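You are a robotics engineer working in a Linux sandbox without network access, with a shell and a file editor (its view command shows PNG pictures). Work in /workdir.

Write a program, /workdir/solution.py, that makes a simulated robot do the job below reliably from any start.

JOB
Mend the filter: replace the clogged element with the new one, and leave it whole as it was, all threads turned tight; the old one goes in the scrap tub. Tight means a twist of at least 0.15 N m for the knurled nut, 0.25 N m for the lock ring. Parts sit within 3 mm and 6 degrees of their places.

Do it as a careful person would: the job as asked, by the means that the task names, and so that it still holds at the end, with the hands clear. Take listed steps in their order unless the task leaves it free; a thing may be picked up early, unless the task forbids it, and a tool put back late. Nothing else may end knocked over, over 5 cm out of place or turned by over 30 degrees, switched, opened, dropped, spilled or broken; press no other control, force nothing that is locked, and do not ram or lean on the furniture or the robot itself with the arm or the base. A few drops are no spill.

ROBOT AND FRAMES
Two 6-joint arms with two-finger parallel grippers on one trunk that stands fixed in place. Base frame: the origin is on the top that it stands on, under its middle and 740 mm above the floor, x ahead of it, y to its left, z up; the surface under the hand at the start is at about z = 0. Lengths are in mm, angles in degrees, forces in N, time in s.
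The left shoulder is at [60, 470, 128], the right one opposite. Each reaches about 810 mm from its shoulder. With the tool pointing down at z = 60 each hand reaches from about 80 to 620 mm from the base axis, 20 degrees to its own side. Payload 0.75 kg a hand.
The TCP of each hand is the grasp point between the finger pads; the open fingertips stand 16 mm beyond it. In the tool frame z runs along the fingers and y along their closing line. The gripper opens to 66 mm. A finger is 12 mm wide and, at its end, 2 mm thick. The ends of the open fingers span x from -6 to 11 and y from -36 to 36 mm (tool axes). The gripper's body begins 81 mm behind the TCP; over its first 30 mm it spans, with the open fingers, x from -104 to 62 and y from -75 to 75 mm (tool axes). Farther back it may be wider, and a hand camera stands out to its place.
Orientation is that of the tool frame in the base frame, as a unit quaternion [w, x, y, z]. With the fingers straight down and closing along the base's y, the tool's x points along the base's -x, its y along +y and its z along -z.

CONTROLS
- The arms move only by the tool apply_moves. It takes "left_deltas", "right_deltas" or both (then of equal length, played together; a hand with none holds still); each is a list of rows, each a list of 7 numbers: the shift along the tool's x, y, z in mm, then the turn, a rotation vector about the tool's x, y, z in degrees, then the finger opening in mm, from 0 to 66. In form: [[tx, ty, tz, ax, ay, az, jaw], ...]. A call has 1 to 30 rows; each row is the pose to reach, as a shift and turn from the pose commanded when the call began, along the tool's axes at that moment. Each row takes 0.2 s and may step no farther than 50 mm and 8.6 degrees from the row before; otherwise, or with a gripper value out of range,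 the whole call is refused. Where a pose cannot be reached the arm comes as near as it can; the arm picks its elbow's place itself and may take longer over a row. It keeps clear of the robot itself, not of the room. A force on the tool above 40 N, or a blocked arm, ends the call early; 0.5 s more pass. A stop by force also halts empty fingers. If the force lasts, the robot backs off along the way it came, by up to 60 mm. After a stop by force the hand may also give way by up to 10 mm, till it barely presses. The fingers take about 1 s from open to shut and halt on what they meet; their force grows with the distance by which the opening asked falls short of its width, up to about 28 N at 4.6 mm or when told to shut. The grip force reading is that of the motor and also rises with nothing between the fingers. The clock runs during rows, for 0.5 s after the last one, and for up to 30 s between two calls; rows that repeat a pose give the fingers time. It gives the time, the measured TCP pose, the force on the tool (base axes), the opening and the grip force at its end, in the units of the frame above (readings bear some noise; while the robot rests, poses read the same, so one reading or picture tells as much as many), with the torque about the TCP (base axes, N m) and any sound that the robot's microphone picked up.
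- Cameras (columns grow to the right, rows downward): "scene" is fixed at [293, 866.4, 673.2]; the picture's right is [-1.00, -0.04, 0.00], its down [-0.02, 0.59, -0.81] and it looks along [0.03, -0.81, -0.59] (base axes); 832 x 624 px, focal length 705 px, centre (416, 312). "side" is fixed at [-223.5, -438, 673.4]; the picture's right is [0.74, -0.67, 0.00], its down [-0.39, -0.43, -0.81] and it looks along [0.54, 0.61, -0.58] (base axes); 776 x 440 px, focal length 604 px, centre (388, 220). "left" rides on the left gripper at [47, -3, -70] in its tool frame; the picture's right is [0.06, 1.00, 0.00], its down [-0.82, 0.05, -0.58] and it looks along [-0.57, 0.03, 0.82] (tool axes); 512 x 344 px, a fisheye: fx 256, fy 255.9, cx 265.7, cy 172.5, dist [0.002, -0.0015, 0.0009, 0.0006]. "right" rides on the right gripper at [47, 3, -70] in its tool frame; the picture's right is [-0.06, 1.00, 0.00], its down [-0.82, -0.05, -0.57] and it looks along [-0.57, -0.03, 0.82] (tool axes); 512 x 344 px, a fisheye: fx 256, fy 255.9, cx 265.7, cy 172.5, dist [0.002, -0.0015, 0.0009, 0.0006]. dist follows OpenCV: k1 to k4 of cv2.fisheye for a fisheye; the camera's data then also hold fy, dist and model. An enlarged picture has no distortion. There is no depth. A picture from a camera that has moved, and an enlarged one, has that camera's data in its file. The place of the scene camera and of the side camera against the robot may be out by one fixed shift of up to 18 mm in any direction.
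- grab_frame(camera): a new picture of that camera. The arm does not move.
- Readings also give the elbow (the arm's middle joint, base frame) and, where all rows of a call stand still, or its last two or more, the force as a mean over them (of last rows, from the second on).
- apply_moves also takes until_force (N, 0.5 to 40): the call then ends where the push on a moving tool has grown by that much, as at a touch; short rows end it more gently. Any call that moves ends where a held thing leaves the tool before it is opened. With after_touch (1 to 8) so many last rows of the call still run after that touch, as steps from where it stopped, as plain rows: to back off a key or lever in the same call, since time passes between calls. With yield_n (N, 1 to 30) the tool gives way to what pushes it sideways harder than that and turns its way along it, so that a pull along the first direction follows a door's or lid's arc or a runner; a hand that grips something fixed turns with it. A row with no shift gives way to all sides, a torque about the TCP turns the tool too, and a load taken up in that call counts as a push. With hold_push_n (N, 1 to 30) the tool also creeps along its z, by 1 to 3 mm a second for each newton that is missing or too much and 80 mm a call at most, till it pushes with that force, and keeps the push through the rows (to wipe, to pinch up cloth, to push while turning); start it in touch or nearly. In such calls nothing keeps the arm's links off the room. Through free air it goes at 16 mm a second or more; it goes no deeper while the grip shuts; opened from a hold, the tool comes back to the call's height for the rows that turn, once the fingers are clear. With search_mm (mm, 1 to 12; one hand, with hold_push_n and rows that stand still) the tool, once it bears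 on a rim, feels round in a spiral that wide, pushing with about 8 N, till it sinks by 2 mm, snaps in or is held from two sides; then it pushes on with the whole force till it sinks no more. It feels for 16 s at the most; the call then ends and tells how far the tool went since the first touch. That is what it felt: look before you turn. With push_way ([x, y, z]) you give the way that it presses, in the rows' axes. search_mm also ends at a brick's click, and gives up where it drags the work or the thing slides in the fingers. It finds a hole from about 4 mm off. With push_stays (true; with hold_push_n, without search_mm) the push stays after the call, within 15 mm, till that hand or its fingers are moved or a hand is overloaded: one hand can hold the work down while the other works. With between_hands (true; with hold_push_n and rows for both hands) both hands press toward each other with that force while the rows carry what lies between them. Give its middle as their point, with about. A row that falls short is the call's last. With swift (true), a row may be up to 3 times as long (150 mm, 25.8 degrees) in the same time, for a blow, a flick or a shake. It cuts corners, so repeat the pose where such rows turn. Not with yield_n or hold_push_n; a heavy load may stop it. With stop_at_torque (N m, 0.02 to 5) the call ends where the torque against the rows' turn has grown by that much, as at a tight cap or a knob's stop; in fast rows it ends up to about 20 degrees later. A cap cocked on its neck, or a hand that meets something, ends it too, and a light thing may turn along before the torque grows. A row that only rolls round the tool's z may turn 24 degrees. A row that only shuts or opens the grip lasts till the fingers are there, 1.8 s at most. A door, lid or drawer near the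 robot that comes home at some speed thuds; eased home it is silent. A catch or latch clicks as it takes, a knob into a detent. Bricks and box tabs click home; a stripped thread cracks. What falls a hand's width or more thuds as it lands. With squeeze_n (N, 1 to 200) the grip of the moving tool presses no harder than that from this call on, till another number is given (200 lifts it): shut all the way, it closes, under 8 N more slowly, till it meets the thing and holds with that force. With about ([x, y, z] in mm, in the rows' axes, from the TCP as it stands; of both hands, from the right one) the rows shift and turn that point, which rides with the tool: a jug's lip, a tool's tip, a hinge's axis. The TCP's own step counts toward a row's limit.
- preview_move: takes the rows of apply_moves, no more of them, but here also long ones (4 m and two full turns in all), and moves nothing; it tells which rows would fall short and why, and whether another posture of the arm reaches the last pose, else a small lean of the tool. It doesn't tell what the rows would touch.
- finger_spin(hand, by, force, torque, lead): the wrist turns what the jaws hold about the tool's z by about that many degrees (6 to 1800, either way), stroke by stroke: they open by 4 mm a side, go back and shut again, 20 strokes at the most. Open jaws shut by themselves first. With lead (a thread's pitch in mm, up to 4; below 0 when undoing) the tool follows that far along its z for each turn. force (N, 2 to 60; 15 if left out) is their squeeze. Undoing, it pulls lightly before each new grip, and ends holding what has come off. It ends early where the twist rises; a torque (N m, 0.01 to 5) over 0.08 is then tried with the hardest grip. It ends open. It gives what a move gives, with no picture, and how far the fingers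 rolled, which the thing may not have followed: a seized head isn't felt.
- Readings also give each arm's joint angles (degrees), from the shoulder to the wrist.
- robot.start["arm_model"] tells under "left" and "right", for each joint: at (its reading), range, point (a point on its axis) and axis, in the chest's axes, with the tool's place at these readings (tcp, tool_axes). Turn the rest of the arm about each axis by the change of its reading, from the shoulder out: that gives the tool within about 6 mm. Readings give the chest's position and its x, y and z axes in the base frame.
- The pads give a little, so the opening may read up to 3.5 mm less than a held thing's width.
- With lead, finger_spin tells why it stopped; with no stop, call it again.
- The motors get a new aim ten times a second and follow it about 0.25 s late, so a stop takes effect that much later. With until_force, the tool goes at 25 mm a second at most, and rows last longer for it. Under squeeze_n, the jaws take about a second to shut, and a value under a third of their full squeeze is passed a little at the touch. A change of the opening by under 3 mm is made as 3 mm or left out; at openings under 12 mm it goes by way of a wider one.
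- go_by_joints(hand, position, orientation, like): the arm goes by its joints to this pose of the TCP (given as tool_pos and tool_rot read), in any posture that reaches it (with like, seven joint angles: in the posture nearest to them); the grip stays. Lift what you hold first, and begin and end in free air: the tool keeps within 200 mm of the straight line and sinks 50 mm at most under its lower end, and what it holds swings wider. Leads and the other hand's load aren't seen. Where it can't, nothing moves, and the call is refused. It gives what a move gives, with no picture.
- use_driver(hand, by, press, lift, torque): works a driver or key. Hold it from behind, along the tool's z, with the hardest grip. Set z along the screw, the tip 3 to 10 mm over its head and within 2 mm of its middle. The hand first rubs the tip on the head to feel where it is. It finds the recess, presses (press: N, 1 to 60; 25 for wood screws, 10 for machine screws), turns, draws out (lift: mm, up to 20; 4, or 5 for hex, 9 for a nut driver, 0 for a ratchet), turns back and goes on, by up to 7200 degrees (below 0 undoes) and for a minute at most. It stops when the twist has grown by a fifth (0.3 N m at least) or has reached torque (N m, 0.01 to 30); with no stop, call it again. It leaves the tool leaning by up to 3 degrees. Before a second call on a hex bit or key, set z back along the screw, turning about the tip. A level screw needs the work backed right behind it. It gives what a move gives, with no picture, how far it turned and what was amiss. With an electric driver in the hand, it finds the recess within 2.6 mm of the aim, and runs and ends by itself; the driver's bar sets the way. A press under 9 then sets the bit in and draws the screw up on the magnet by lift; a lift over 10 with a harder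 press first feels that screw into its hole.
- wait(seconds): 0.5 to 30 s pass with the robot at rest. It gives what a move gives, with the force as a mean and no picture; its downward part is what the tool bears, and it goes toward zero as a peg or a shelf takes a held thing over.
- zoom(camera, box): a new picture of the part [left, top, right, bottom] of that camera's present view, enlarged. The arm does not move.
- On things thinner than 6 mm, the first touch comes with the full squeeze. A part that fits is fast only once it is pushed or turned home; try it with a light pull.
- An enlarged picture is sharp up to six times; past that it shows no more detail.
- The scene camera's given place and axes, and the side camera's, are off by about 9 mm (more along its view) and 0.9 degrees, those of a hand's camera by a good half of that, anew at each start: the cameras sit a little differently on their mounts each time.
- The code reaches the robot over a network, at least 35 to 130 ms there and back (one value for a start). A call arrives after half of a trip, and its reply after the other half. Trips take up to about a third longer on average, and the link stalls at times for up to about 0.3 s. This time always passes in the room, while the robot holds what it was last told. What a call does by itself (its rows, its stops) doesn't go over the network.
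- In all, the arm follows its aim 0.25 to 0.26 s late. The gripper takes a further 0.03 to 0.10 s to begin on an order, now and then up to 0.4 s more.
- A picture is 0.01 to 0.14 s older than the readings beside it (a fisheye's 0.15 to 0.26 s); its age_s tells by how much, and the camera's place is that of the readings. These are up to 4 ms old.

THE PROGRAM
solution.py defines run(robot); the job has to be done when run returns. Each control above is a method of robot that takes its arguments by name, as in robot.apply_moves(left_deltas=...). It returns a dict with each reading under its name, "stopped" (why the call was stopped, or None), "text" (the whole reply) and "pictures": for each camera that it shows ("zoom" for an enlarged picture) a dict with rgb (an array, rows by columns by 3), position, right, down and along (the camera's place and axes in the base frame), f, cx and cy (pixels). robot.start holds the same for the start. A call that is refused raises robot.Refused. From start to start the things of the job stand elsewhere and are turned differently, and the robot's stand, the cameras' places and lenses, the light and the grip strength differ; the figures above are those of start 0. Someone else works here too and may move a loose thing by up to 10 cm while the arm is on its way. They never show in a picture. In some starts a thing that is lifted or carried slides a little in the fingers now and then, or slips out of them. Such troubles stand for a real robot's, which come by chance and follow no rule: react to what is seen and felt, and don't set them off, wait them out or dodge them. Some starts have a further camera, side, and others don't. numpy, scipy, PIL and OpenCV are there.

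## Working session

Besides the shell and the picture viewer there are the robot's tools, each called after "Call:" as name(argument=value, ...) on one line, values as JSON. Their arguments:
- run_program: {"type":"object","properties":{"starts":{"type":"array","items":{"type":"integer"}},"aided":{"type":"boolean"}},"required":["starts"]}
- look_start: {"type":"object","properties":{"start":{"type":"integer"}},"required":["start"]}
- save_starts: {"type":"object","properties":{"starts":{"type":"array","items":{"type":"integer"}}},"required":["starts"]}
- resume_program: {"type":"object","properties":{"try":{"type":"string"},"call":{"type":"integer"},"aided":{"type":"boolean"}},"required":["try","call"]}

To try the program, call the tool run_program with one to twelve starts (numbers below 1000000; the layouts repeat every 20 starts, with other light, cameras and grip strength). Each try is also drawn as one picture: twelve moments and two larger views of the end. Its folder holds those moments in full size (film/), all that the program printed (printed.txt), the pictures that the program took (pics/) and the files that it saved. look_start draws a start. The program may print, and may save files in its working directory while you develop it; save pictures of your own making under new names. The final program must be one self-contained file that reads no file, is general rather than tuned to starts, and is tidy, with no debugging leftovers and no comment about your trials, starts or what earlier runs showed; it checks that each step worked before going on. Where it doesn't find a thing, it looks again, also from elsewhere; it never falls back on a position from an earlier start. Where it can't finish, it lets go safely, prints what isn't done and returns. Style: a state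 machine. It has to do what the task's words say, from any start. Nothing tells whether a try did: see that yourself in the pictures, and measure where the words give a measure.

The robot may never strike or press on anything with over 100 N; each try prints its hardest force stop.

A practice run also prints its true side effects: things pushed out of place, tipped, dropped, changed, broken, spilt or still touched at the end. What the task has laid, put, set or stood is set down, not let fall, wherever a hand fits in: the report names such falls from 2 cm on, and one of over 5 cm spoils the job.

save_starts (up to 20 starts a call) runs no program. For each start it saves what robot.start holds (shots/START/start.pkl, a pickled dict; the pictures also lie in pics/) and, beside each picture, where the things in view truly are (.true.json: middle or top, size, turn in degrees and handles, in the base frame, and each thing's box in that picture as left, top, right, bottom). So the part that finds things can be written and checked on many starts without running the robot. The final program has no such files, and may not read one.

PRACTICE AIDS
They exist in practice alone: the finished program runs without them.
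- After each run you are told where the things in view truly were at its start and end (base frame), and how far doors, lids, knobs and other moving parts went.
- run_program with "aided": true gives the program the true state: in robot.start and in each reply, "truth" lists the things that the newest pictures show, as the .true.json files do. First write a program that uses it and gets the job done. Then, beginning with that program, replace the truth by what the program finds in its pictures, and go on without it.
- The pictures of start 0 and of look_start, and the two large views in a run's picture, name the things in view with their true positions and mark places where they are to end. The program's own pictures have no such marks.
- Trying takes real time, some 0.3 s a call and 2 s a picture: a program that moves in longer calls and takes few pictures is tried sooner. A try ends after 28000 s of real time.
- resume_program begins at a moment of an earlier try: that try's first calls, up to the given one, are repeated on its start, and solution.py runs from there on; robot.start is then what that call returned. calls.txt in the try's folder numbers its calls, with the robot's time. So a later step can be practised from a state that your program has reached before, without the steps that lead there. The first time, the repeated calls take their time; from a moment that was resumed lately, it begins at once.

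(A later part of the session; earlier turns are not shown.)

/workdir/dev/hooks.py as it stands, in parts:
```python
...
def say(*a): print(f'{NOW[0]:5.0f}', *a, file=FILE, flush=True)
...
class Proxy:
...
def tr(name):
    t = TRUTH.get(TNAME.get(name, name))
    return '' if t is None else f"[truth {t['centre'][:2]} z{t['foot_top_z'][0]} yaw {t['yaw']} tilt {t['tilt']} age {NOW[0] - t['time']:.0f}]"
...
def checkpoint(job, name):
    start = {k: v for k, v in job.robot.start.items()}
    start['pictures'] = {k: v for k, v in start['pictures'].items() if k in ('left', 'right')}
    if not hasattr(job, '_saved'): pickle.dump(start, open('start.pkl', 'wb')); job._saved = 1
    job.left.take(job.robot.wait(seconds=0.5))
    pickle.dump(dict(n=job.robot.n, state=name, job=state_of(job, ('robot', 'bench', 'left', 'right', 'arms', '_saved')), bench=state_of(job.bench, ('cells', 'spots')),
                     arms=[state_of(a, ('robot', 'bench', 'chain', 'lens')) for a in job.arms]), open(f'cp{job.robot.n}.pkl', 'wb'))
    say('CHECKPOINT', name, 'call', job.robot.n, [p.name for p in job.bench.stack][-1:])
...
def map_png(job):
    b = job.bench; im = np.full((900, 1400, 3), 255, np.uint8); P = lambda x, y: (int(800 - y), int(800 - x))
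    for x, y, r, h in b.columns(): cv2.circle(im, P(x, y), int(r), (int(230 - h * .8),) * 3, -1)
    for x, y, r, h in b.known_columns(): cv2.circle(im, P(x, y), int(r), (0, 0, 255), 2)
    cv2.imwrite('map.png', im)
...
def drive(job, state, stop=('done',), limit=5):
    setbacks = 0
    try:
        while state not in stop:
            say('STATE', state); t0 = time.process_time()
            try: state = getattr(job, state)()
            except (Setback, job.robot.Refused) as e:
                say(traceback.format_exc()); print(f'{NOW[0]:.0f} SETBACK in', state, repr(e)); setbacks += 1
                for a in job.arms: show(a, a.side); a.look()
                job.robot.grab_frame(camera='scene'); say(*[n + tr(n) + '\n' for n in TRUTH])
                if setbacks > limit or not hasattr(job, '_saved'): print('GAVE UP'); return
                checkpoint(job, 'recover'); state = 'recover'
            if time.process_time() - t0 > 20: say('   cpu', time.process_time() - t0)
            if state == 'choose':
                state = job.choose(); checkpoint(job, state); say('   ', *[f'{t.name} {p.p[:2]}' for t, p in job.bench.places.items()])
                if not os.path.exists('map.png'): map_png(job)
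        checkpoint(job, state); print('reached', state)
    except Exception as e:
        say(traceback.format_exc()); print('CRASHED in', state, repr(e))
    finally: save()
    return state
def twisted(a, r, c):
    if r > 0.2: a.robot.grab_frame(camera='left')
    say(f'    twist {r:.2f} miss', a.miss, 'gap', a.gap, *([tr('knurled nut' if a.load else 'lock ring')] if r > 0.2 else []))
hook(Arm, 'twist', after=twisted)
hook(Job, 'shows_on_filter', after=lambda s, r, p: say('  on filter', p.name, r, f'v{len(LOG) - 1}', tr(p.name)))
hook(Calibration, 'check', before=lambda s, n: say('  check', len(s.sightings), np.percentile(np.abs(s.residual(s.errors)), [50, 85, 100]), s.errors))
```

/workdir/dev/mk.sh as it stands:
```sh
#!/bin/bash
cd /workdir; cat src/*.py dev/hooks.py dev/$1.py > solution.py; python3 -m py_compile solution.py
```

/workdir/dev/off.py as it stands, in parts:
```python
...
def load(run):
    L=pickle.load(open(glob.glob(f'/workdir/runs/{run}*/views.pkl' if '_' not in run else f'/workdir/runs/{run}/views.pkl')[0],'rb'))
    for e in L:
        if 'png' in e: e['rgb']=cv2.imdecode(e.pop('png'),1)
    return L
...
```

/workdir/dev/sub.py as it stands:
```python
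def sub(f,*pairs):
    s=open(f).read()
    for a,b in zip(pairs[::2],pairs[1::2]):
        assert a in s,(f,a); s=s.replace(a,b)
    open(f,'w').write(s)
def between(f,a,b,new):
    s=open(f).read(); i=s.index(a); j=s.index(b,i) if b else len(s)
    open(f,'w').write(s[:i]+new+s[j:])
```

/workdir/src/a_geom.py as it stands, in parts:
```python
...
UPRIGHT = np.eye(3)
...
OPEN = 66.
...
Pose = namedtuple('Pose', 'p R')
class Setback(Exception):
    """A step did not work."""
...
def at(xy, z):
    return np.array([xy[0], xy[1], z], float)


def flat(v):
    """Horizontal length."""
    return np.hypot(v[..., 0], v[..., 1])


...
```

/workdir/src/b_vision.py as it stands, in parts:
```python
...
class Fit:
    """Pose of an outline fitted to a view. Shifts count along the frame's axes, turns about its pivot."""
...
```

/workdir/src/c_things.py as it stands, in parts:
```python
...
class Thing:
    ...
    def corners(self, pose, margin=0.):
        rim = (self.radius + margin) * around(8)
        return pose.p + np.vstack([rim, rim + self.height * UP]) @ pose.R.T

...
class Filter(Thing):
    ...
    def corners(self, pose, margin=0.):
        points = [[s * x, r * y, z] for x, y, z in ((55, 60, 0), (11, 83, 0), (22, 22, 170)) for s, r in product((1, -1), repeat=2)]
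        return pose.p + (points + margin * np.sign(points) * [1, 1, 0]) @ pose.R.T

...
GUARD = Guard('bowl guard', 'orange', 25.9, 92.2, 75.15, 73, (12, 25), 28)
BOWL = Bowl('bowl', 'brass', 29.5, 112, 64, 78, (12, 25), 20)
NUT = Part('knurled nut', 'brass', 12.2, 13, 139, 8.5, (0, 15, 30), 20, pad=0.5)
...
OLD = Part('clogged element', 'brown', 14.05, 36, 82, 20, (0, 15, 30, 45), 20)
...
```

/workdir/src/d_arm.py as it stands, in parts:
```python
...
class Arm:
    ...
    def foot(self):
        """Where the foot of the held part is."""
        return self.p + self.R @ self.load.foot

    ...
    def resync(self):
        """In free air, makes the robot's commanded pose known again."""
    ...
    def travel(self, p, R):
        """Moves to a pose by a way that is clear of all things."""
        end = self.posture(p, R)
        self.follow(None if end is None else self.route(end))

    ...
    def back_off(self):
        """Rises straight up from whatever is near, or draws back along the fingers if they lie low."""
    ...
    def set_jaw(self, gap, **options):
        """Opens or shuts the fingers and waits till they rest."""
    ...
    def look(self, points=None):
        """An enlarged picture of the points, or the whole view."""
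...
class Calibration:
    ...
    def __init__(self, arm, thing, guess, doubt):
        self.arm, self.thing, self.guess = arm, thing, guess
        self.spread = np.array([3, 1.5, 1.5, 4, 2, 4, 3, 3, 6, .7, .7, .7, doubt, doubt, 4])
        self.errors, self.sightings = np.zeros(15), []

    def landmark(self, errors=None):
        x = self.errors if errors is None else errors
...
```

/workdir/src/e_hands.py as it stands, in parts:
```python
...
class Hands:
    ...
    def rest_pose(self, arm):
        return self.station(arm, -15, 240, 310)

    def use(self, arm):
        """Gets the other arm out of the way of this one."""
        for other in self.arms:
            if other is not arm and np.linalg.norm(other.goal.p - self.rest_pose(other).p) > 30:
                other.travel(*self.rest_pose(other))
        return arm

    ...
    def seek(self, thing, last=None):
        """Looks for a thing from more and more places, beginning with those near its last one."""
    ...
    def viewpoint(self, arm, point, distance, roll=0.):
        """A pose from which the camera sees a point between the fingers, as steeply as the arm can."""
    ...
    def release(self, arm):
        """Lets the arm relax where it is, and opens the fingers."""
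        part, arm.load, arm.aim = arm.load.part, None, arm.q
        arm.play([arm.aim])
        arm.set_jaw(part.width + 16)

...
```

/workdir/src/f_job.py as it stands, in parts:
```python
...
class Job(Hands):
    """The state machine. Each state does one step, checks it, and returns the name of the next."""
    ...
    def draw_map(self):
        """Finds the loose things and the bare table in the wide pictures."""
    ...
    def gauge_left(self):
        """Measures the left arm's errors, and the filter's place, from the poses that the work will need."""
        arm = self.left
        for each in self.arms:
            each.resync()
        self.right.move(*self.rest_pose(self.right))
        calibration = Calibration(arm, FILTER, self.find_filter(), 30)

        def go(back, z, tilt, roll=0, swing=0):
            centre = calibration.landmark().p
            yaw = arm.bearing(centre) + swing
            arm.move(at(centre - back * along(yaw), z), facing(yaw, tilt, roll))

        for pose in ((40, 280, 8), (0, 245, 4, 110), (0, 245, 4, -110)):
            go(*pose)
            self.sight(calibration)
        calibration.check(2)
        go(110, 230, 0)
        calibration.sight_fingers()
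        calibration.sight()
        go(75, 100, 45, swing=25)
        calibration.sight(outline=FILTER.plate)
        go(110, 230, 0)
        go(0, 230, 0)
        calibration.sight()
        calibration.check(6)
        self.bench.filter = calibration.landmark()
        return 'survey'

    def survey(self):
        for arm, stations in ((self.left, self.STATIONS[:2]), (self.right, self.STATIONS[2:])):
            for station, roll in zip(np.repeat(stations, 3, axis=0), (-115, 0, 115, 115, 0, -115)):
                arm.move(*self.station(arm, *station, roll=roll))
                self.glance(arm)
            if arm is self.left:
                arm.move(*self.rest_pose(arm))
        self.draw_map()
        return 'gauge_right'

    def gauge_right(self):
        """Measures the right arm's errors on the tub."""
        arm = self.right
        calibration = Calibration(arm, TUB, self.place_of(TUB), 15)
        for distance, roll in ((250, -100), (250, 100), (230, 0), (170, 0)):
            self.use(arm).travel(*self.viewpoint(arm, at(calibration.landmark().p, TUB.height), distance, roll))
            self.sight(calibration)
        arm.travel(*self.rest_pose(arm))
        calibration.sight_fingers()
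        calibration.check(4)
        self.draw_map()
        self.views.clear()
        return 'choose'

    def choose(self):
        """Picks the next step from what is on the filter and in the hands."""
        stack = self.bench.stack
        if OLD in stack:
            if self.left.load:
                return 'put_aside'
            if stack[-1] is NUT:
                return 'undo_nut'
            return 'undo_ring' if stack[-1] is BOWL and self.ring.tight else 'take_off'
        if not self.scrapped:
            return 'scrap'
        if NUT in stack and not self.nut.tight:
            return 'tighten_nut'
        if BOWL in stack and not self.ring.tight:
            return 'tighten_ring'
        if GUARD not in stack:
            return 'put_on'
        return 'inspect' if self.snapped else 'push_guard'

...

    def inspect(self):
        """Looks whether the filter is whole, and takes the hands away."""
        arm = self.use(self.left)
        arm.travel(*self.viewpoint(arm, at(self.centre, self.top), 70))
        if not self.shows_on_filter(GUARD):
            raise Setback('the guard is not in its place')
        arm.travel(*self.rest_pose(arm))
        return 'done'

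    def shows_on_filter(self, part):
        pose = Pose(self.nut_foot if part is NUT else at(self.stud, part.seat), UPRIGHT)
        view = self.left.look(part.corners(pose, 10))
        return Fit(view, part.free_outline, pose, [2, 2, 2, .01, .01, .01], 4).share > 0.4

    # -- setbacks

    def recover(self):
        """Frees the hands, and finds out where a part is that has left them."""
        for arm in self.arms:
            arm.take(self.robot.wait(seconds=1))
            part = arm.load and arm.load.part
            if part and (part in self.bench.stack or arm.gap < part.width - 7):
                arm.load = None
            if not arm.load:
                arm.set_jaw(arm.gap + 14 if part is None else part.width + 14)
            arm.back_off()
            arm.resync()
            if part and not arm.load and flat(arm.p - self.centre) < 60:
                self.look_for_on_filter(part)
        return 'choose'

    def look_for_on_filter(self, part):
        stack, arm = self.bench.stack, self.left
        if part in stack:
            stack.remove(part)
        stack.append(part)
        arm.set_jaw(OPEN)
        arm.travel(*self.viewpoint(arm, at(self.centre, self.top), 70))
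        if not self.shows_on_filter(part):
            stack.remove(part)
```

```bash
cd /workdir; grep -v "twist 0.0\|twist -0.0\|twist 0.1[0-3]" runs/025_start12/log.txt | cut -c1-190
```

```text
    0 restore left [-0.01  0.08 -0.09  0.03  0.13 -0.02]
    0 restore right [ 0.03 -0.07 -0.22 -0.03  0.06 -0.1 ]
    0 STATE tighten_nut
  963   gripped      p=[267.24 101.63 162.79] dp=[-0.15 -0.48  2.75] dR=[-0.18 -0.01 -0.05] q6=147.8 F=[-0.1 -1.7  2.3] M=[0.09 0.02 0.02] gap=23.6 foot=[267.07  99.87 145.  ]
  984   gripped      p=[267.23  99.64 162.77] dp=[ 0.15 -0.73  0.1 ] dR=[-0.26  0.08 -0.21] q6=147.7 F=[-0.6  0.4  0.7] M=[-0.03 -0.11  0.06] gap=23.6 foot=[267.07  99.87 144.17]
 1002   gripped      p=[267.04 100.53 162.09] dp=[-0.04  0.17  0.26] dR=[-0.02 -0.01 -0.3 ] q6=147.7 F=[ 0.3 -1.2  0.2] M=[0.01 0.08 0.02] gap=23.9 foot=[267.07  99.87 143.33]
 1019   gripped      p=[267.34 100.33 161.39] dp=[ 0.26 -0.03  0.39] dR=[-0.02 -0.01 -0.21] q6=147.7 F=[-0.6  1.4  0.7] M=[-0.04 -0.04 -0.02] gap=22.4 foot=[267.07  99.87 142.5 ]
 1036   gripped      p=[267.14 100.73 160.29] dp=[0.06 0.36 0.13] dR=[ 0.06  0.06 -0.06] q6=147.9 F=[-0.1  1.5 -0.3] M=[-0.07 -0.01 -0.06] gap=23.9 foot=[267.07  99.87 141.67]
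 1056   gripped      p=[267.04 100.12 158.88] dp=[-0.04 -0.24 -0.45] dR=[-0.11 -0.1   0.26] q6=148.3 F=[ 1.3 -0.6  0.5] M=[ 0.06  0.19 -0.1 ] gap=23.6 foot=[267.07  99.87 140.83]
 1073   gripped      p=[267.53 100.02 158.28] dp=[ 0.46 -0.35 -0.22] dR=[-0.1  -0.09 -0.06] q6=147.9 F=[ 1.1 -2.5  0.3] M=[ 0.14  0.15 -0.09] gap=22.4 foot=[267.07  99.87 140.  ]
 1077     twist 0.15 miss [ 0.53 -0.62 -0.44] gap 22.4
 1084     twist 0.14 miss [ 0.14 -0.56 -0.73] gap 22.4
 1096   gripped      p=[267.04 100.12 157.08] dp=[-0.04 -0.25 -0.58] dR=[-0.02 -0.01 -0.07] q6=147.9 F=[ 1.7 -3.2  0.1] M=[ 0.09  0.1  -0.01] gap=23.9 foot=[267.07  99.87 139.17]
 1099     twist 0.22 miss [ 0.33 -0.52 -0.7 ] gap 23.9 [truth [270.0, 100.0] z139.0 yaw 145.0 tilt 0 age 0]
 1100     twist 0.26 miss [ 0.33 -0.52 -0.7 ] gap 23.9 [truth [270.0, 100.0] z139.0 yaw 141.0 tilt 0 age 0]
 1101     twist 0.26 miss [ 0.32 -0.61 -0.7 ] gap 23.9 [truth [270.0, 100.0] z139.0 yaw 138.0 tilt 0 age 0]
 1102     twist 0.35 miss [ 0.32 -0.61 -0.71] gap 23.9 [truth [270.0, 100.0] z139.0 yaw 134.0 tilt 0 age 0]
 1104     twist 0.29 miss [ 0.32 -0.5  -0.8 ] gap 23.9 [truth [270.0, 100.0] z139.0 yaw 133.0 tilt 0 age 0]
 1104     twist 0.22 miss [-0.39 -0.49 -0.5 ] gap 23.9 [truth [270.0, 100.0] z139.0 yaw 133.0 tilt 0 age 0]
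 1106     twist 0.22 miss [-0.28 -0.48 -0.4 ] gap 23.9 [truth [270.0, 100.0] z139.0 yaw 133.0 tilt 0 age 0]
 1109     twist 0.43 miss [-1.57  0.38 -0.47] gap 22.8 [truth [270.0, 100.0] z139.0 yaw 124.0 tilt 0 age 0]
 1110     twist 0.39 miss [-1.67  1.19 -0.46] gap 23.2 [truth [270.0, 100.0] z139.0 yaw 123.0 tilt 0 age 0]
 1110   release      p=[265.55 101.44 157.21] dp=[-1.67  1.19 -0.46] dR=[0.38 0.39 1.07] q6=13.1 F=[-3.3  3.9  0.1] M=[-0.08 -0.1   0.39] gap=23.2 foot=[265.24 101.69 139.3 ]
 1116 CHECKPOINT put_on call 697 ['knurled nut']
 1116     scrap tub [197.9  -56.75] bowl guard [317.33 540.64] bowl [303.15 388.67]
 1117 CHECKPOINT put_on call 698 ['knurled nut']
 1128   gripped      p=[267.24  99.73 157.67] dp=[-0.33 -0.05  0.17] dR=[-0.19 -0.1  -0.09] q6=47.9 F=[ 1.7 -2.3  0.4] M=[0.14 0.07 0.01] gap=23.9 foot=[267.07  99.87 139.  ]
 1129     twist 0.28 miss [-0.33 -0.04  0.17] gap 23.9 [truth [270.0, 100.0] z139.0 yaw 123.0 tilt 0 age 0]
 1130     twist 0.22 miss [-0.14 -0.13  0.26] gap 23.9 [truth [270.0, 100.0] z139.0 yaw 123.0 tilt 0 age 0]
 1134     twist 0.30 miss [-0.13 -0.11  0.17] gap 22.4 [truth [270.0, 100.0] z139.0 yaw 123.0 tilt 0 age 0]
 1135     twist 0.37 miss [-0.53  0.1   0.27] gap 22.4 [truth [270.0, 100.0] z139.0 yaw 123.0 tilt 0 age 0]
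 1136     twist 0.45 miss [-1.32  0.52  0.68] gap 22.8 [truth [270.0, 100.0] z139.0 yaw 123.0 tilt 0 age 0]
 1137     twist 0.39 miss [-1.82  1.13  0.49] gap 23.2 [truth [270.0, 100.0] z139.0 yaw 122.0 tilt 0 age 0]
 1138     twist 0.45 miss [-2.01  1.84  0.4 ] gap 23.2 [truth [270.0, 100.0] z139.0 yaw 122.0 tilt 0 age 0]
 1139     twist 0.27 miss [-2.4   2.85  0.42] gap 23.6 [truth [270.0, 100.0] z139.0 yaw 122.0 tilt 0 age 0]
 1140     twist 0.57 miss [-2.29  3.35  0.54] gap 23.2 [truth [270.0, 100.0] z139.0 yaw 121.0 tilt 0 age 0]
 1142     twist 0.62 miss [-1.99  3.56  0.54] gap 23.2 [truth [270.0, 100.0] z139.0 yaw 118.0 tilt 0 age 0]
 1143     twist 0.36 miss [-2.08  4.26  0.35] gap 22.4 [truth [270.0, 100.0] z139.0 yaw 117.0 tilt 0 age 0]
 1144     twist 0.36 miss [-1.76  5.27  0.47] gap 22.0 [truth [270.0, 100.0] z139.0 yaw 117.0 tilt 0 age 0]
 1145     twist 0.33 miss [-1.46  6.07  0.19] gap 21.7 [truth [270.0, 100.0] z139.0 yaw 117.0 tilt 0 age 0]
 1145   release      p=[266.08 105.74 157.69] dp=[-1.46  6.07  0.19] dR=[1.13 0.42 1.42] q6=-14.7 F=[-2.8  6.6  2.2] M=[0.09 0.04 0.32] gap=21.7 foot=[266.02 106.37 139.02]
 1149 STATE put_on
 1149   plan left bowl [303.15 388.67   0.  ] 18.2 12
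 1155   locate bowl v0 p=[303.23 388.98   0.35] n=135 share=0.85 miss=0.49 x=[ 2.08  0.32  0.35 -0.   -0.    0.  ] [truth [304.0, 388.0] z0.0 yaw -50.0 tilt 0 age 0]
 1165   gripped      p=[304.29 388.49  89.88] dp=[ 0.25 -0.22  0.39] dR=[-0.22 -0.01  0.13] q6=-2.2 F=[-1.  -1.1 -0.4] M=[-0.02 -0.02  0.06] gap=42.6 foot=[303.23 388.98   0.35]
 1167     carry [303.23 388.98  25.35] miss [-0.39 -0.73  0.43] F [-0.1 -2.5 -0.7]
 1168   grip bowl v1 [21.1   0.14 85.35] tilt 12.0 gap 42.6 foot [301.97 388.19  27.52] [truth [305.0, 388.0] z25.0 yaw -50.0 tilt 0 age 0]
 1169 CHECKPOINT put_on call 751 ['knurled nut']
 1169     scrap tub [197.9  -56.75] bowl guard [317.33 540.64]
 1169 STATE put_on
 1175   grip bowl v2 [20.99  0.15 85.76] tilt 12.0 gap 42.6 foot [265.78  99.28 178.14] [truth [269.0, 99.0] z177.0 yaw -92.0 tilt 0 age 0]
 1178     carry [267.07  99.87 145.  ] miss [ 0.24 -0.7  -0.03] F [ 2.4 -4.2  1.5]
 1188    slow settle 10s [ 0.18 -0.78  0.49] bias [ 0.08  0.06 -0.33  0.03  0.11  0.31]
 1190     carry [267.07  99.87 129.  ] miss [-1.23  1.95 -3.54] F [-1.   1.3 -3.6]
 1194     carry [267.07  99.87  70.  ] miss [-0.34  0.21 -0.77] F [ 0.5 -1.  -0.5]
 1196     carry [267.07  99.87  61.  ] miss [ 0.5  -1.11  3.77] F [-0.1 -1.   6. ]
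 1196   release      p=[268.75  96.93 153.04] dp=[ 0.49 -0.5   3.79] dR=[-0.4  -0.02  0.19] q6=-1.9 F=[-0.1 -1.   6. ] M=[0.18 0.1  0.01] gap=42.6 foot=[267.57  98.75  64.77]
 1202 CHECKPOINT tighten_ring call 772 ['bowl']
 1202     scrap tub [197.9  -56.75] bowl guard [317.33 540.64]
 1202 STATE tighten_ring
 1224     twist 0.15 miss [-1.16  1.22  1.33] gap 57.8
 1256     twist -0.16 miss [-0.69  0.5   0.21] gap 57.8
 1306     twist 0.15 miss [-0.08  0.49  0.5 ] gap 57.8
 1308     twist 0.19 miss [-0.03  0.32  0.79] gap 57.8
 1354     twist -0.11 miss [-0.57  0.37  0.2 ] gap 57.8
 1370     twist 0.17 miss [-0.27  0.25  0.21] gap 57.8
 1418     twist 0.27 miss [-0.64  0.62  0.67] gap 57.4 [truth [270.0, 100.0] z55.0 yaw -61.0 tilt 0 age 0]
 1419     twist 0.18 miss [-0.52  0.63  0.68] gap 57.4
 1432     twist 0.49 miss [-0.5   0.11  0.74] gap 57.4 [truth [270.0, 100.0] z55.0 yaw -81.0 tilt 0 age 0]
 1433     twist 0.44 miss [0.78 1.35 0.02] gap 57.8 [truth [270.0, 100.0] z55.0 yaw -87.0 tilt 0 age 0]
 1435     twist 0.42 miss [5.07 2.63 0.6 ] gap 57.0 [truth [270.0, 100.0] z55.0 yaw -88.0 tilt 0 age 0]
 1446     twist 0.50 miss [2.1  2.6  1.42] gap 57.4 [truth [270.0, 100.0] z55.0 yaw -88.0 tilt 0 age 0]
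 1455 CHECKPOINT put_on call 912 ['bowl']
 1455     scrap tub [197.9  -56.75] bowl guard [317.33 540.64]
 1455 STATE put_on
 1455   plan left bowl guard [317.33 540.64   0.  ] 18.2 12
 1463   locate bowl guard v3 p=[316.75 540.13   1.47] n=79 share=0.88 miss=0.18 x=[ 4.74  0.74  1.46 -0.    0.    0.  ] [truth [319.0, 539.0] z0.0 yaw -15.0 tilt 0 age 0]
 1471   gripped      p=[318.4  540.22  85.29] dp=[ 0.82 -0.14 -0.31] dR=[-0.47  0.22  0.3 ] q6=-2.0 F=[ 0.3 -1.  -0.2] M=[ 0.06 -0.06  0.07] gap=50.5 foot=[316.75 540.13   1.47]
 1473     carry [316.75 540.13  26.47] miss [-0.27 -0.79 -0.76] F [-1.  -0.6 -1.2]
 1474   grip bowl guard v4 [18.82  0.32 81.86] tilt 12.0 gap 50.5 foot [316.4  539.05  25.65] [truth [318.0, 538.0] z24.0 yaw -15.0 tilt 0 age 0]
 1475 CHECKPOINT put_on call 925 ['bowl']
 1475     scrap tub [197.9  -56.75]
 1475 STATE put_on
 1482   grip bowl guard v5 [18.9   0.36 81.88] tilt 12.0 gap 50.5 foot [267.7  100.74 191.78] [truth [270.0, 101.0] z191.0 yaw -91.0 tilt 1 age 0]
 1485     carry [267.07  99.87 170.  ] miss [0.08 1.77 0.25] F [ 0.3  0.7 -1.5]
 1492    slow settle 7s [0.49 0.3  1.12] bias [ 0.13  0.27 -0.65  0.03  0.34  0.3 ]
 1494     carry [267.07  99.87 154.  ] miss [0.6  0.17 0.54] F [ 1.8 -2.2  1.3]
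 1499     carry [267.07  99.87  81.15] miss [ 0.24  0.04 -0.57] F [-1.4  1.3 -4.3]
 1501     carry [267.07  99.87  72.15] miss [ 0.9  -1.54  4.08] F [1.3 0.2 4.4]
 1501 STATE push_guard
 1502     carry [267.07  99.87  68.15] miss [ 1.6  -2.73  8.04] F [ 0.  -1.3  6.9]
 1503     carry [267.07  99.87  65.15] miss [ 1.69 -3.06 10.93] F [-2.9  6.2  7.2]
 1504     carry [267.07  99.87  62.15] miss [ 1.75 -3.32 13.72] F [-2.5  5.  11.3]
 1506    NOTE 943 heard: snap
 1506     carry [267.07  99.87  59.15] miss [ 1.69 -3.22 15.82] F [-3.   3.6 12.8]
 1506   release      p=[268.15  97.4  159.  ] dp=[ 0.68 -1.01 15.83] dR=[-1.51 -0.69  0.34] q6=-1.6 F=[-3.   3.6 12.8] M=[0.22 0.15 0.02] gap=50.5 foot=[268.76  96.65  74.97]
 1511 CHECKPOINT inspect call 947 ['bowl guard']
 1511     scrap tub [197.9  -56.75]
 1511 STATE inspect
 1515   on filter bowl guard True v6 [truth [270.0, 100.0] z75.0 yaw -91.0 tilt 0 age 0]
 1520 CHECKPOINT done call 952 ['bowl guard']
```

```bash
cd /workdir && cat > /tmp/ed.py <<'EOF'
exec(open('dev/sub.py').read())
f='src/f_job.py'
between(f, "    def recover(self):", None, '''    def recover(self):
        """Frees the hands, and finds out where a part is that has left them."""
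        stack, lost = self.bench.stack, []
        for arm in self.arms:
            arm.set_jaw(arm.jaw)
            part = arm.load and arm.load.part
            if part and arm.gap < part.width - 7:
                arm.load = None
                lost.append((part, arm.p))
            elif part in stack and arm.foot[2] > part.seat + 12:
                stack.remove(part)
            elif part in stack:
                self.release(arm)
            if not arm.load and arm.jaw == 0:
                arm.set_jaw(arm.gap + 14)
            if self.bench.filter:
                arm.back_off()
            arm.resync()
        if OLD in stack and BOWL in stack:
            self.ring.tight = True
        for part, last in lost:
            if flat(last - self.centre) > 60 or not self.is_on_filter(part):
                self.seek(part, last)
        return 'choose'

    def is_on_filter(self, part):
        """Looks whether a part is the uppermost on the filter, and notes it."""
        stack, arm = self.bench.stack, self.use(self.left)
        if part not in stack:
            stack.append(part)
        arm.set_jaw(OPEN)
        arm.travel(*self.viewpoint(arm, at(self.centre, self.top), 70))
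        pose = Pose(self.nut_foot if part is NUT else at(self.stud, part.seat), UPRIGHT)
        if Fit(arm.look(part.corners(pose, 10)), part.free_outline, pose, [2, 2, 2, .01, .01, .01], 4).share < 0.4:
            stack.remove(part)
        return part in stack
''')
between(f, "    def inspect(self):", "    # -- setbacks", '''    def inspect(self):
        """Looks whether the filter is whole, and takes the hands away."""
        if not self.is_on_filter(GUARD):
            raise Setback('the guard is not in its place')
        self.left.travel(*self.rest_pose(self.left))
        return 'done'

''')
sub(f, '''        stack = self.bench.stack
        if OLD in stack:
            if self.left.load''', '''        stack = self.bench.stack
        if self.bench.filter is None:
            return 'gauge_left'
        if not self.bench.bare.any():
            return 'survey'
        if self.views:
            return 'gauge_right'
        if OLD in stack:
            if self.left.load''',
"        return 'survey'\n\n    def survey", "        return 'choose'\n\n    def survey", "        self.draw_map()\n        return 'gauge_right'", "        self.draw_map()\n        return 'choose'")
sub('src/d_arm.py', "        self.errors, self.sightings = np.zeros(15), []\n", "        self.errors, self.sightings = np.zeros(15), []\n        arm.offset, arm.mount = np.zeros(6), arm.given_mount\n")
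sub('dev/hooks.py', "'shows_on_filter'", "'is_on_filter'", "('robot', 'bench', 'left', 'right', 'arms', '_saved')", "('robot', 'bench', 'left', 'right', 'arms', '_saved', 'views')",
"if not os.path.exists('map.png'): map_png(job)", "if state == 'take_off' and not os.path.exists('map.png'): map_png(job)",
" or not hasattr(job, '_saved'): print", ": print",
"    if r > 0.2: a.robot.grab_frame(camera='left')\n    say(f'    twist {r:.2f} miss', a.miss, 'gap', a.gap, *([tr('knurled nut' if a.load else 'lock ring')] if r > 0.2 else []))",
"    if r > 0.3: a.robot.grab_frame(camera='left')\n    say(f'    twist {r:.2f} miss', a.miss, 'gap', a.gap, *([tr('knurled nut' if a.load else 'lock ring')] if r > 0.3 else []))")
EOF
python3 /tmp/ed.py && cat > dev/s2.py <<'EOF'
def run(robot):
    drive(Job(Proxy(robot)), 'gauge_left', limit=3)
EOF
dev/mk.sh s2
```

```text
(no output)
```

Call:
run_program(starts=[0,1,2,3,4,5,6,7,8,9,13,15], aided=true)

```text
start 0: the program ran to its end; ended at 1700 s after 1044 calls; force stops 0; side effects: none; picture: runs/026_start0/film.png
truly, at the start (base frame, mm): swirl vane middle [320.0, 150.0, 76.0], turned -90.0 degrees; new element middle [428.0, -16.0, 18.0], turned 24.0 degrees; end seal middle [320.0, 150.0, 122.0], turned -90.0 degrees; baffle disc middle [320.0, 150.0, 133.0], turned -90.0 degrees; clear filter bowl middle [320.0, 150.0, 120.0], turned -90.0 degrees; knurled nut middle [320.0, 150.0, 145.0], turned -90.0 degrees; lock ring middle [320.0, 150.0, 64.0], turned -90.0 degrees; bowl guard middle [320.0, 150.0, 121.0], turned -90.0 degrees; clogged element middle [320.0, 150.0, 100.0], turned -90.0 degrees; scrap tub top [350.0, -180.0, 4.0], turned -90.0 degrees; scrap tub middle [350.0, -180.0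, 23.0], turned -90.0 degrees; leaflet middle [584.0, 282.0, 133.0], turned -106.0 degrees
truly, at the end (base frame, mm): swirl vane middle [320.0, 150.0, 76.0], turned -90.0 degrees; new element middle [320.0, 150.0, 100.0], turned 25.0 degrees; end seal middle [320.0, 150.0, 122.0], turned -88.0 degrees; baffle disc middle [321.0, 150.0, 133.0], turned -91.0 degrees; clear filter bowl middle [320.0, 150.0, 120.0], turned -88.0 degrees; knurled nut middle [320.0, 150.0, 145.0], turned 109.0 degrees; lock ring middle [320.0, 150.0, 64.0], turned -34.0 degrees; bowl guard middle [320.0, 150.0, 121.0], turned -86.0 degrees; clogged element middle [352.0, -181.0, 22.0], turned -138.0 degrees; scrap tub top [350.0, -180.0, 4.0], turned -90.0 degrees; scrap tub middle [350.0, -180.0, 23.0], turned -90.0 degrees; leaflet middle [584.0, 282.0, 133.0], turned -106.0 degrees
1644 SETBACK in put_on Setback('the bowl guard does not go down to its seat')
reached done

start 1: the program ran to its end; ended at 1522 s after 925 calls; force stops 0; side effects: none; picture: runs/026_start1/film.png
truly, at the start (base frame, mm): swirl vane middle [320.0, 150.0, 76.0], turned -90.0 degrees; new element middle [502.0, 22.0, 18.0], turned -47.0 degrees; end seal middle [320.0, 150.0, 122.0], turned -90.0 degrees; baffle disc middle [320.0, 150.0, 133.0], turned -90.0 degrees; clear filter bowl middle [320.0, 150.0, 120.0], turned -90.0 degrees; knurled nut middle [320.0, 150.0, 145.0], turned -90.0 degrees; lock ring middle [320.0, 150.0, 64.0], turned -90.0 degrees; bowl guard middle [320.0, 150.0, 121.0], turned -90.0 degrees; clogged element middle [320.0, 150.0, 100.0], turned -90.0 degrees; scrap tub top [263.0, -40.0, 4.0], turned -78.0 degrees; leaflet middle [648.0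, 140.0, 133.0], turned -90.0 degrees
truly, at the end (base frame, mm): swirl vane middle [320.0, 150.0, 76.0], turned -90.0 degrees; new element middle [320.0, 150.0, 100.0], turned -52.0 degrees; end seal middle [320.0, 149.0, 122.0], turned -90.0 degrees; baffle disc middle [320.0, 150.0, 133.0], turned -90.0 degrees; clear filter bowl middle [320.0, 150.0, 120.0], turned -82.0 degrees; knurled nut middle [320.0, 150.0, 145.0], turned 103.0 degrees; lock ring middle [320.0, 150.0, 64.0], turned -13.0 degrees; bowl guard middle [320.0, 150.0, 121.0], turned -86.0 degrees; clogged element middle [264.0, -41.0, 22.0], turned -107.0 degrees; scrap tub top [263.0, -40.0, 4.0], turned -78.0 degrees
reached done

start 2: the program ran to its end; ended at 1538 s after 912 calls; force stops 0; side effects: none; picture: runs/026_start2/film.png
truly, at the start (base frame, mm): swirl vane middle [320.0, 50.0, 76.0], turned -90.0 degrees; new element middle [342.0, -95.0, 18.0], turned -78.0 degrees; baffle disc middle [320.0, 50.0, 133.0], turned -90.0 degrees; clear filter bowl middle [320.0, 50.0, 120.0], turned -90.0 degrees; knurled nut middle [320.0, 50.0, 145.0], turned -90.0 degrees; lock ring middle [320.0, 50.0, 64.0], turned -90.0 degrees; bowl guard middle [320.0, 50.0, 121.0], turned -90.0 degrees; clogged element middle [320.0, 50.0, 100.0], turned -90.0 degrees; scrap tub top [212.0, -105.0, 4.0], turned 136.0 degrees; scrap tub middle [212.0, -105.0, 23.0], turned 136.0 degrees; leaflet middle [534.0, -73.0, 133.0], turned -91.0 degrees
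truly, at the end (base frame, mm): swirl vane middle [320.0, 50.0, 76.0], turned -90.0 degrees; new element middle [320.0, 49.0, 100.0], turned 16.0 degrees; end seal middle [320.0, 49.0, 122.0], turned -88.0 degrees; baffle disc middle [320.0, 49.0, 133.0], turned -89.0 degrees; clear filter bowl middle [321.0, 50.0, 120.0], turned -90.0 degrees; knurled nut middle [320.0, 50.0, 145.0], turned 128.0 degrees; lock ring middle [320.0, 50.0, 64.0], turned -70.0 degrees; bowl guard middle [320.0, 50.0, 121.0], turned -91.0 degrees; clogged element middle [215.0, -107.0, 22.0], turned -76.0 degrees; scrap tub top [212.0, -105.0, 4.0], turned 136.0 degrees; scrap tub middle [212.0, -105.0, 23.0], turned 136.0 degrees
reached done

start 3: the program ran to its end; ended at 1506 s after 883 calls; force stops 1, the hardest at 41 N; side effects: none; picture: runs/026_start3/film.png
truly, at the start (base frame, mm): swirl vane middle [270.0, 100.0, 76.0], turned -90.0 degrees; new element middle [158.0, 20.0, 18.0], turned 154.0 degrees; baffle disc middle [270.0, 100.0, 133.0], turned -90.0 degrees; clear filter bowl middle [270.0, 100.0, 120.0], turned -90.0 degrees; knurled nut middle [270.0, 100.0, 145.0], turned -90.0 degrees; lock ring middle [270.0, 100.0, 64.0], turned -90.0 degrees; bowl guard middle [270.0, 100.0, 121.0], turned -90.0 degrees; clogged element middle [270.0, 100.0, 100.0], turned -90.0 degrees; scrap tub top [290.0, -96.0, 4.0], turned -95.0 degrees; leaflet middle [561.0, 122.0, 133.0], turned -70.0 degrees; scrap tub middle [290.0, -96.0, 23.0], turned -95.0 degrees; air hose parcel middle [620.0, -430.0, 45.0], turned -85.0 degrees
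truly, at the end (base frame, mm): swirl vane middle [271.0, 100.0, 76.0], turned -89.0 degrees; new element middle [270.0, 100.0, 100.0], turned 172.0 degrees; end seal middle [270.0, 100.0, 122.0], turned -83.0 degrees; baffle disc middle [270.0, 100.0, 133.0], turned -85.0 degrees; clear filter bowl middle [270.0, 100.0, 120.0], turned -88.0 degrees; knurled nut middle [270.0, 100.0, 145.0], turned 52.0 degrees; lock ring middle [270.0, 100.0, 64.0], turned -28.0 degrees; bowl guard middle [270.0, 100.0, 121.0], turned -91.0 degrees; clogged element middle [292.0, -98.0, 22.0], turned -76.0 degrees; scrap tub top [290.0, -96.0, 4.0], turned -95.0 degrees; air hose parcel middle [620.0, -430.0, 45.0], turned -85.0 degrees; scrap tub middle [290.0, -96.0, 23.0], turned -95.0 degrees; leaflet middle [561.0, 122.0, 133.0], turned -70.0 degrees
614 SETBACK in undo_nut Setback('stopped in row 8 (left hand): the held thing left the tool; the commanded pose is now the measured one')
682 SETBACK in put_aside Setback('stopped in row 5 (left hand): the force on the tool passed its limit at 41 N (the readings are from after the stop); the commanded pose is now the measured one')
reached done

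start 4: the program ran to its end; ended at 1631 s after 969 calls; force stops 1, the hardest at 45 N; side effects: none; picture: runs/026_start4/film.png
truly, at the start (base frame, mm): swirl vane middle [320.0, 50.0, 76.0], turned -90.0 degrees; new element middle [292.0, -149.0, 18.0], turned -142.0 degrees; end seal middle [320.0, 50.0, 122.0], turned -90.0 degrees; baffle disc middle [320.0, 50.0, 133.0], turned -90.0 degrees; clear filter bowl middle [320.0, 50.0, 120.0], turned -90.0 degrees; lock ring middle [320.0, 50.0, 64.0], turned -90.0 degrees; bowl guard middle [320.0, 50.0, 121.0], turned -90.0 degrees; clogged element middle [320.0, 50.0, 100.0], turned -90.0 degrees; scrap tub top [350.0, -280.0, 4.0], turned -90.0 degrees; scrap tub middle [350.0, -280.0, 23.0], turned -90.0 degrees
truly, at the end (base frame, mm): swirl vane middle [320.0, 50.0, 76.0], turned -89.0 degrees; new element middle [320.0, 50.0, 100.0], turned -106.0 degrees; end seal middle [320.0, 49.0, 122.0], turned -86.0 degrees; baffle disc middle [320.0, 50.0, 133.0], turned -86.0 degrees; clear filter bowl middle [320.0, 50.0, 120.0], turned -78.0 degrees; knurled nut middle [320.0, 50.0, 145.0], turned 106.0 degrees; lock ring middle [320.0, 50.0, 64.0], turned -37.0 degrees; bowl guard middle [320.0, 50.0, 121.0], turned -92.0 degrees; clogged element middle [353.0, -279.0, 22.0], turned -161.0 degrees; scrap tub top [350.0, -280.0, 4.0], turned -90.0 degrees; scrap tub middle [350.0, -280.0, 23.0], turned -90.0 degrees
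698 SETBACK in put_aside Setback('stopped in row 5 (left hand): the force on the tool passed its limit at 45 N (the readings are from after the stop); the commanded pose is now the measured one')
reached done

start 5: the program ran to its end; ended at 1438 s after 853 calls; force stops 0; side effects: none; picture: runs/026_start5/film.png
truly, at the start (base frame, mm): swirl vane middle [270.0, 150.0, 76.0], turned -90.0 degrees; new element middle [329.0, -39.0, 18.0], turned -111.0 degrees; end seal middle [270.0, 150.0, 122.0], turned -90.0 degrees; baffle disc middle [270.0, 150.0, 133.0], turned -90.0 degrees; clear filter bowl middle [270.0, 150.0, 120.0], turned -90.0 degrees; knurled nut middle [270.0, 150.0, 145.0], turned -90.0 degrees; lock ring middle [270.0, 150.0, 64.0], turned -90.0 degrees; bowl guard middle [270.0, 150.0, 121.0], turned -90.0 degrees; clogged element middle [270.0, 150.0, 100.0], turned -90.0 degrees; scrap tub top [214.0, -9.0, 4.0], turned -86.0 degrees; leaflet middle [549.0, 222.0, 133.0], turned -107.0 degrees; scrap tub middle [214.0, -9.0, 23.0], turned -86.0 degrees; air hose parcel middle [620.0, -380.0, 45.0], turned -85.0 degrees
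truly, at the end (base frame, mm): swirl vane middle [270.0, 150.0, 76.0], turned -90.0 degrees; new element middle [270.0, 150.0, 100.0], turned -158.0 degrees; end seal middle [270.0, 150.0, 122.0], turned -79.0 degrees; baffle disc middle [270.0, 150.0, 133.0], turned -87.0 degrees; clear filter bowl middle [270.0, 150.0, 120.0], turned -87.0 degrees; knurled nut middle [270.0, 150.0, 145.0], turned 95.0 degrees; lock ring middle [270.0, 150.0, 64.0], turned -29.0 degrees; bowl guard middle [270.0, 150.0, 121.0], turned -90.0 degrees; clogged element middle [214.0, -11.0, 22.0], turned -89.0 degrees; scrap tub top [214.0, -9.0, 4.0], turned -85.0 degrees; leaflet middle [549.0, 222.0, 133.0], turned -107.0 degrees; air hose parcel middle [620.0, -380.0, 45.0], turned -85.0 degrees
reached done

start 6: the program ran to its end; ended at 1588 s after 933 calls; force stops 0; side effects: none; picture: runs/026_start6/film.png
truly, at the start (base frame, mm): swirl vane middle [320.0, 150.0, 76.0], turned -90.0 degrees; new element middle [247.0, -110.0, 18.0], turned 129.0 degrees; end seal middle [320.0, 150.0, 122.0], turned -90.0 degrees; baffle disc middle [320.0, 150.0, 133.0], turned -90.0 degrees; clear filter bowl middle [320.0, 150.0, 120.0], turned -90.0 degrees; knurled nut middle [320.0, 150.0, 145.0], turned -90.0 degrees; lock ring middle [320.0, 150.0, 64.0], turned -90.0 degrees; bowl guard middle [320.0, 150.0, 121.0], turned -90.0 degrees; clogged element middle [320.0, 150.0, 100.0], turned -90.0 degrees; scrap tub top [350.0, -180.0, 4.0], turned -90.0 degrees; scrap tub middle [350.0, -180.0, 23.0], turned -90.0 degrees; leaflet middle [585.0, 54.0, 133.0], turned -79.0 degrees
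truly, at the end (base frame, mm): swirl vane middle [320.0, 150.0, 76.0], turned -90.0 degrees; new element middle [321.0, 150.0, 100.0], turned 135.0 degrees; end seal middle [321.0, 150.0, 122.0], turned -90.0 degrees; baffle disc middle [320.0, 149.0, 133.0], turned -90.0 degrees; clear filter bowl middle [321.0, 150.0, 120.0], turned -85.0 degrees; knurled nut middle [320.0, 150.0, 145.0], turned 116.0 degrees; lock ring middle [320.0, 150.0, 64.0], turned -31.0 degrees; bowl guard middle [320.0, 150.0, 121.0], turned -87.0 degrees; clogged element middle [351.0, -180.0, 22.0], turned -138.0 degrees; scrap tub top [350.0, -180.0, 4.0], turned -90.0 degrees; scrap tub middle [350.0, -180.0, 23.0], turned -90.0 degrees
reached done

start 7: the program ran to its end; ended at 957 s after 576 calls; force stops 3, the hardest at 45 N; side effects: filter seal is still touched; picture: runs/026_start7/film.png
truly, at the start (base frame, mm): swirl vane middle [270.0, 150.0, 76.0], turned -90.0 degrees; new element middle [136.0, 17.0, 18.0], turned 59.0 degrees; clear filter bowl middle [270.0, 150.0, 120.0], turned -90.0 degrees; knurled nut middle [270.0, 150.0, 145.0], turned -90.0 degrees; lock ring middle [270.0, 150.0, 64.0], turned -90.0 degrees; bowl guard middle [270.0, 150.0, 121.0], turned -90.0 degrees; clogged element middle [270.0, 150.0, 100.0], turned -90.0 degrees; scrap tub top [352.0, 4.0, 4.0], turned -166.0 degrees; scrap tub middle [352.0, 4.0, 23.0], turned -166.0 degrees; leaflet middle [615.0, 255.0, 133.0], turned -81.0 degrees; air hose parcel middle [620.0, -380.0, 45.0], turned -85.0 degrees
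truly, at the end (base frame, mm): swirl vane middle [270.0, 150.0, 76.0], turned -90.0 degrees; new element middle [270.0, 150.0, 100.0], turned 82.0 degrees; end seal middle [270.0, 150.0, 124.0], turned -78.0 degrees; baffle disc middle [99.0, 242.0, 6.0], turned -111.0 degrees; clear filter bowl middle [276.0, 393.0, 56.0], turned -53.0 degrees; knurled nut middle [158.0, 273.0, 7.0], turned -13.0 degrees; lock ring middle [276.0, 393.0, 10.0], turned 38.0 degrees; bowl guard middle [306.0, 541.0, 46.0], turned -18.0 degrees; clogged element middle [350.0, 1.0, 22.0], turned -90.0 degrees; scrap tub top [352.0, 4.0, 4.0], turned -166.0 degrees; scrap tub middle [352.0, 4.0, 23.0], turned -166.0 degrees; leaflet middle [615.0, 255.0, 133.0], turned -81.0 degrees; air hose parcel middle [620.0, -380.0, 45.0], turned -85.0 degrees
655 SETBACK in put_aside Setback('stopped in row 4 (left hand): the force on the tool passed its limit at 44 N (the readings are from after the stop); the commanded pose is now the measured one')
674 SETBACK in put_aside Setback('stopped in row 6 (left hand): the force on the tool passed its limit at 45 N (the readings are from after the stop); the commanded pose is now the measured one')
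692 SETBACK in put_aside Setback('stopped in row 6 (left hand): the force on the tool passed its limit at 42 N (the readings are from after the stop); the commanded pose is now the measured one')
954 SETBACK in put_on Setback('the end seal does not go down to its seat')
GAVE UP

start 8: the program did not end by itself; ended at 25085 s after 30865 calls; force stops 0; side effects: filter clogged is still touched; picture: runs/026_start8/film.png
truly, at the start (base frame, mm): swirl vane middle [320.0, 50.0, 76.0], turned -90.0 degrees; new element middle [267.0, -33.0, 18.0], turned 105.0 degrees; clear filter bowl middle [320.0, 50.0, 120.0], turned -90.0 degrees; knurled nut middle [320.0, 50.0, 145.0], turned -90.0 degrees; lock ring middle [320.0, 50.0, 64.0], turned -90.0 degrees; bowl guard middle [320.0, 50.0, 121.0], turned -90.0 degrees; clogged element middle [320.0, 50.0, 100.0], turned -90.0 degrees; scrap tub top [388.0, -167.0, 4.0], turned -151.0 degrees; scrap tub middle [388.0, -167.0, 23.0], turned -151.0 degrees; leaflet middle [634.0, 45.0, 133.0], turned -94.0 degrees
truly, at the end (base frame, mm): swirl vane middle [320.0, 50.0, 76.0], turned -90.0 degrees; new element middle [267.0, -33.0, 18.0], turned 105.0 degrees; end seal middle [200.0, 152.0, 5.0], turned -75.0 degrees; baffle disc middle [172.0, 242.0, 6.0], turned -95.0 degrees; clear filter bowl middle [310.0, 390.0, 56.0], turned -46.0 degrees; knurled nut middle [232.0, 211.0, 7.0], turned -21.0 degrees; lock ring middle [309.0, 390.0, 10.0], turned 116.0 degrees; bowl guard middle [332.0, 541.0, 46.0], turned -16.0 degrees; clogged element middle [366.0, -187.0, 204.0], turned -160.0 degrees; scrap tub top [388.0, -167.0, 4.0], turned -151.0 degrees; scrap tub middle [388.0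, -167.0, 23.0], turned -151.0 degrees; leaflet middle [634.0, 45.0, 133.0], turned -94.0 degrees

start 9: the program ran to its end; ended at 1066 s after 629 calls; force stops 1, the hardest at 46 N; side effects: none; picture: runs/026_start9/film.png
truly, at the start (base frame, mm): swirl vane middle [270.0, 150.0, 76.0], turned -90.0 degrees; new element middle [263.0, 0.0, 18.0], turned 100.0 degrees; end seal middle [270.0, 150.0, 122.0], turned -90.0 degrees; baffle disc middle [270.0, 150.0, 133.0], turned -90.0 degrees; clear filter bowl middle [270.0, 150.0, 120.0], turned -90.0 degrees; knurled nut middle [270.0, 150.0, 145.0], turned -90.0 degrees; lock ring middle [270.0, 150.0, 64.0], turned -90.0 degrees; bowl guard middle [270.0, 150.0, 121.0], turned -90.0 degrees; clogged element middle [270.0, 150.0, 100.0], turned -90.0 degrees; scrap tub top [300.0, -180.0, 4.0], turned -90.0 degrees; scrap tub middle [300.0, -180.0, 23.0], turned -90.0 degrees; leaflet middle [574.0, 88.0, 133.0], turned -80.0 degrees
truly, at the end (base frame, mm): swirl vane middle [270.0, 150.0, 76.0], turned -90.0 degrees; new element middle [270.0, 149.0, 100.0], turned 108.0 degrees; end seal middle [270.0, 150.0, 123.0], turned -80.0 degrees; baffle disc middle [85.0, 349.0, 6.0], turned -119.0 degrees; clear filter bowl middle [309.0, 402.0, 56.0], turned -30.0 degrees; knurled nut middle [177.0, 294.0, 7.0], turned -78.0 degrees; lock ring middle [308.0, 402.0, 10.0], turned 9.0 degrees; bowl guard middle [308.0, 551.0, 46.0], turned -17.0 degrees; clogged element middle [298.0, -179.0, 22.0], turned 160.0 degrees; scrap tub top [300.0, -180.0, 4.0], turned -90.0 degrees; scrap tub middle [300.0, -180.0, 23.0], turned -90.0 degrees; air hose parcel middle [620.0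, -380.0, 45.0], turned -85.0 degrees
644 SETBACK in undo_nut Setback('stopped in row 8 (left hand): the held thing left the tool; the commanded pose is now the measured one')
752 SETBACK in put_aside Setback('stopped in row 4 (left hand): the force on the tool passed its limit at 46 N (the readings are from after the stop); the commanded pose is now the measured one')
1050 SETBACK in put_on Setback('the left arm fell short')
1064 SETBACK in put_on Setback('the left arm fell short')
GAVE UP

start 13: the program ran to its end; ended at 1564 s after 900 calls; force stops 1, the hardest at 44 N; side effects: none; picture: runs/026_start13/film.png
truly, at the start (base frame, mm): swirl vane middle [270.0, 150.0, 76.0], turned -90.0 degrees; new element middle [135.0, 49.0, 18.0], turned 116.0 degrees; baffle disc middle [270.0, 150.0, 133.0], turned -90.0 degrees; clear filter bowl middle [270.0, 150.0, 120.0], turned -90.0 degrees; knurled nut middle [270.0, 150.0, 145.0], turned -90.0 degrees; lock ring middle [270.0, 150.0, 64.0], turned -90.0 degrees; bowl guard middle [270.0, 150.0, 121.0], turned -90.0 degrees; clogged element middle [270.0, 150.0, 100.0], turned -90.0 degrees; scrap tub top [300.0, -180.0, 4.0], turned -90.0 degrees; leaflet middle [550.0, 267.0, 133.0], turned -88.0 degrees; scrap tub middle [300.0, -180.0, 23.0], turned -90.0 degrees; air hose parcel middle [620.0, -380.0, 45.0], turned -85.0 degrees
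truly, at the end (base frame, mm): swirl vane middle [270.0, 150.0, 76.0], turned -90.0 degrees; new element middle [271.0, 150.0, 100.0], turned 140.0 degrees; end seal middle [270.0, 150.0, 122.0], turned -88.0 degrees; baffle disc middle [270.0, 149.0, 133.0], turned -88.0 degrees; clear filter bowl middle [270.0, 150.0, 120.0], turned -90.0 degrees; knurled nut middle [270.0, 150.0, 145.0], turned 132.0 degrees; lock ring middle [270.0, 150.0, 64.0], turned -34.0 degrees; bowl guard middle [270.0, 150.0, 121.0], turned -90.0 degrees; clogged element middle [300.0, -179.0, 22.0], turned -126.0 degrees; scrap tub top [300.0, -180.0, 4.0], turned -90.0 degrees; leaflet middle [550.0, 267.0, 133.0], turned -88.0 degrees; scrap tub middle [300.0, -180.0, 23.0], turned -90.0 degrees; air hose parcel middle [620.0, -380.0, 45.0], turned -85.0 degrees
658 SETBACK in put_aside Setback('stopped in row 5 (left hand): the force on the tool passed its limit at 44 N (the readings are from after the stop); the commanded pose is now the measured one')
reached done

start 15: the program ran to its end; ended at 1605 s after 941 calls; force stops 1, the hardest at 45 N; side effects: none; picture: runs/026_start15/film.png
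truly, at the start (base frame, mm): swirl vane middle [320.0, 150.0, 76.0], turned -90.0 degrees; new element middle [486.0, 180.0, 18.0], turned -153.0 degrees; clear filter bowl middle [320.0, 150.0, 120.0], turned -90.0 degrees; knurled nut middle [320.0, 150.0, 145.0], turned -90.0 degrees; lock ring middle [320.0, 150.0, 64.0], turned -90.0 degrees; bowl guard middle [320.0, 150.0, 121.0], turned -90.0 degrees; clogged element middle [320.0, 150.0, 100.0], turned -90.0 degrees; scrap tub top [350.0, -180.0, 4.0], turned -90.0 degrees; leaflet middle [625.0, 76.0, 133.0], turned -91.0 degrees; scrap tub middle [350.0, -180.0, 23.0], turned -90.0 degrees
truly, at the end (base frame, mm): swirl vane middle [320.0, 150.0, 76.0], turned -90.0 degrees; new element middle [320.0, 150.0, 100.0], turned -114.0 degrees; end seal middle [320.0, 150.0, 122.0], turned -71.0 degrees; baffle disc middle [320.0, 150.0, 133.0], turned -90.0 degrees; clear filter bowl middle [320.0, 150.0, 120.0], turned -88.0 degrees; knurled nut middle [320.0, 150.0, 145.0], turned 106.0 degrees; lock ring middle [320.0, 150.0, 64.0], turned -35.0 degrees; bowl guard middle [320.0, 150.0, 121.0], turned -87.0 degrees; clogged element middle [352.0, -180.0, 22.0], turned -138.0 degrees; scrap tub top [350.0, -180.0, 4.0], turned -90.0 degrees; scrap tub middle [350.0, -180.0, 23.0], turned -90.0 degrees
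666 SETBACK in put_aside Setback('stopped in row 4 (left hand): the force on the tool passed its limit at 45 N (the readings are from after the stop); the commanded pose is now the measured one')
reached done
```

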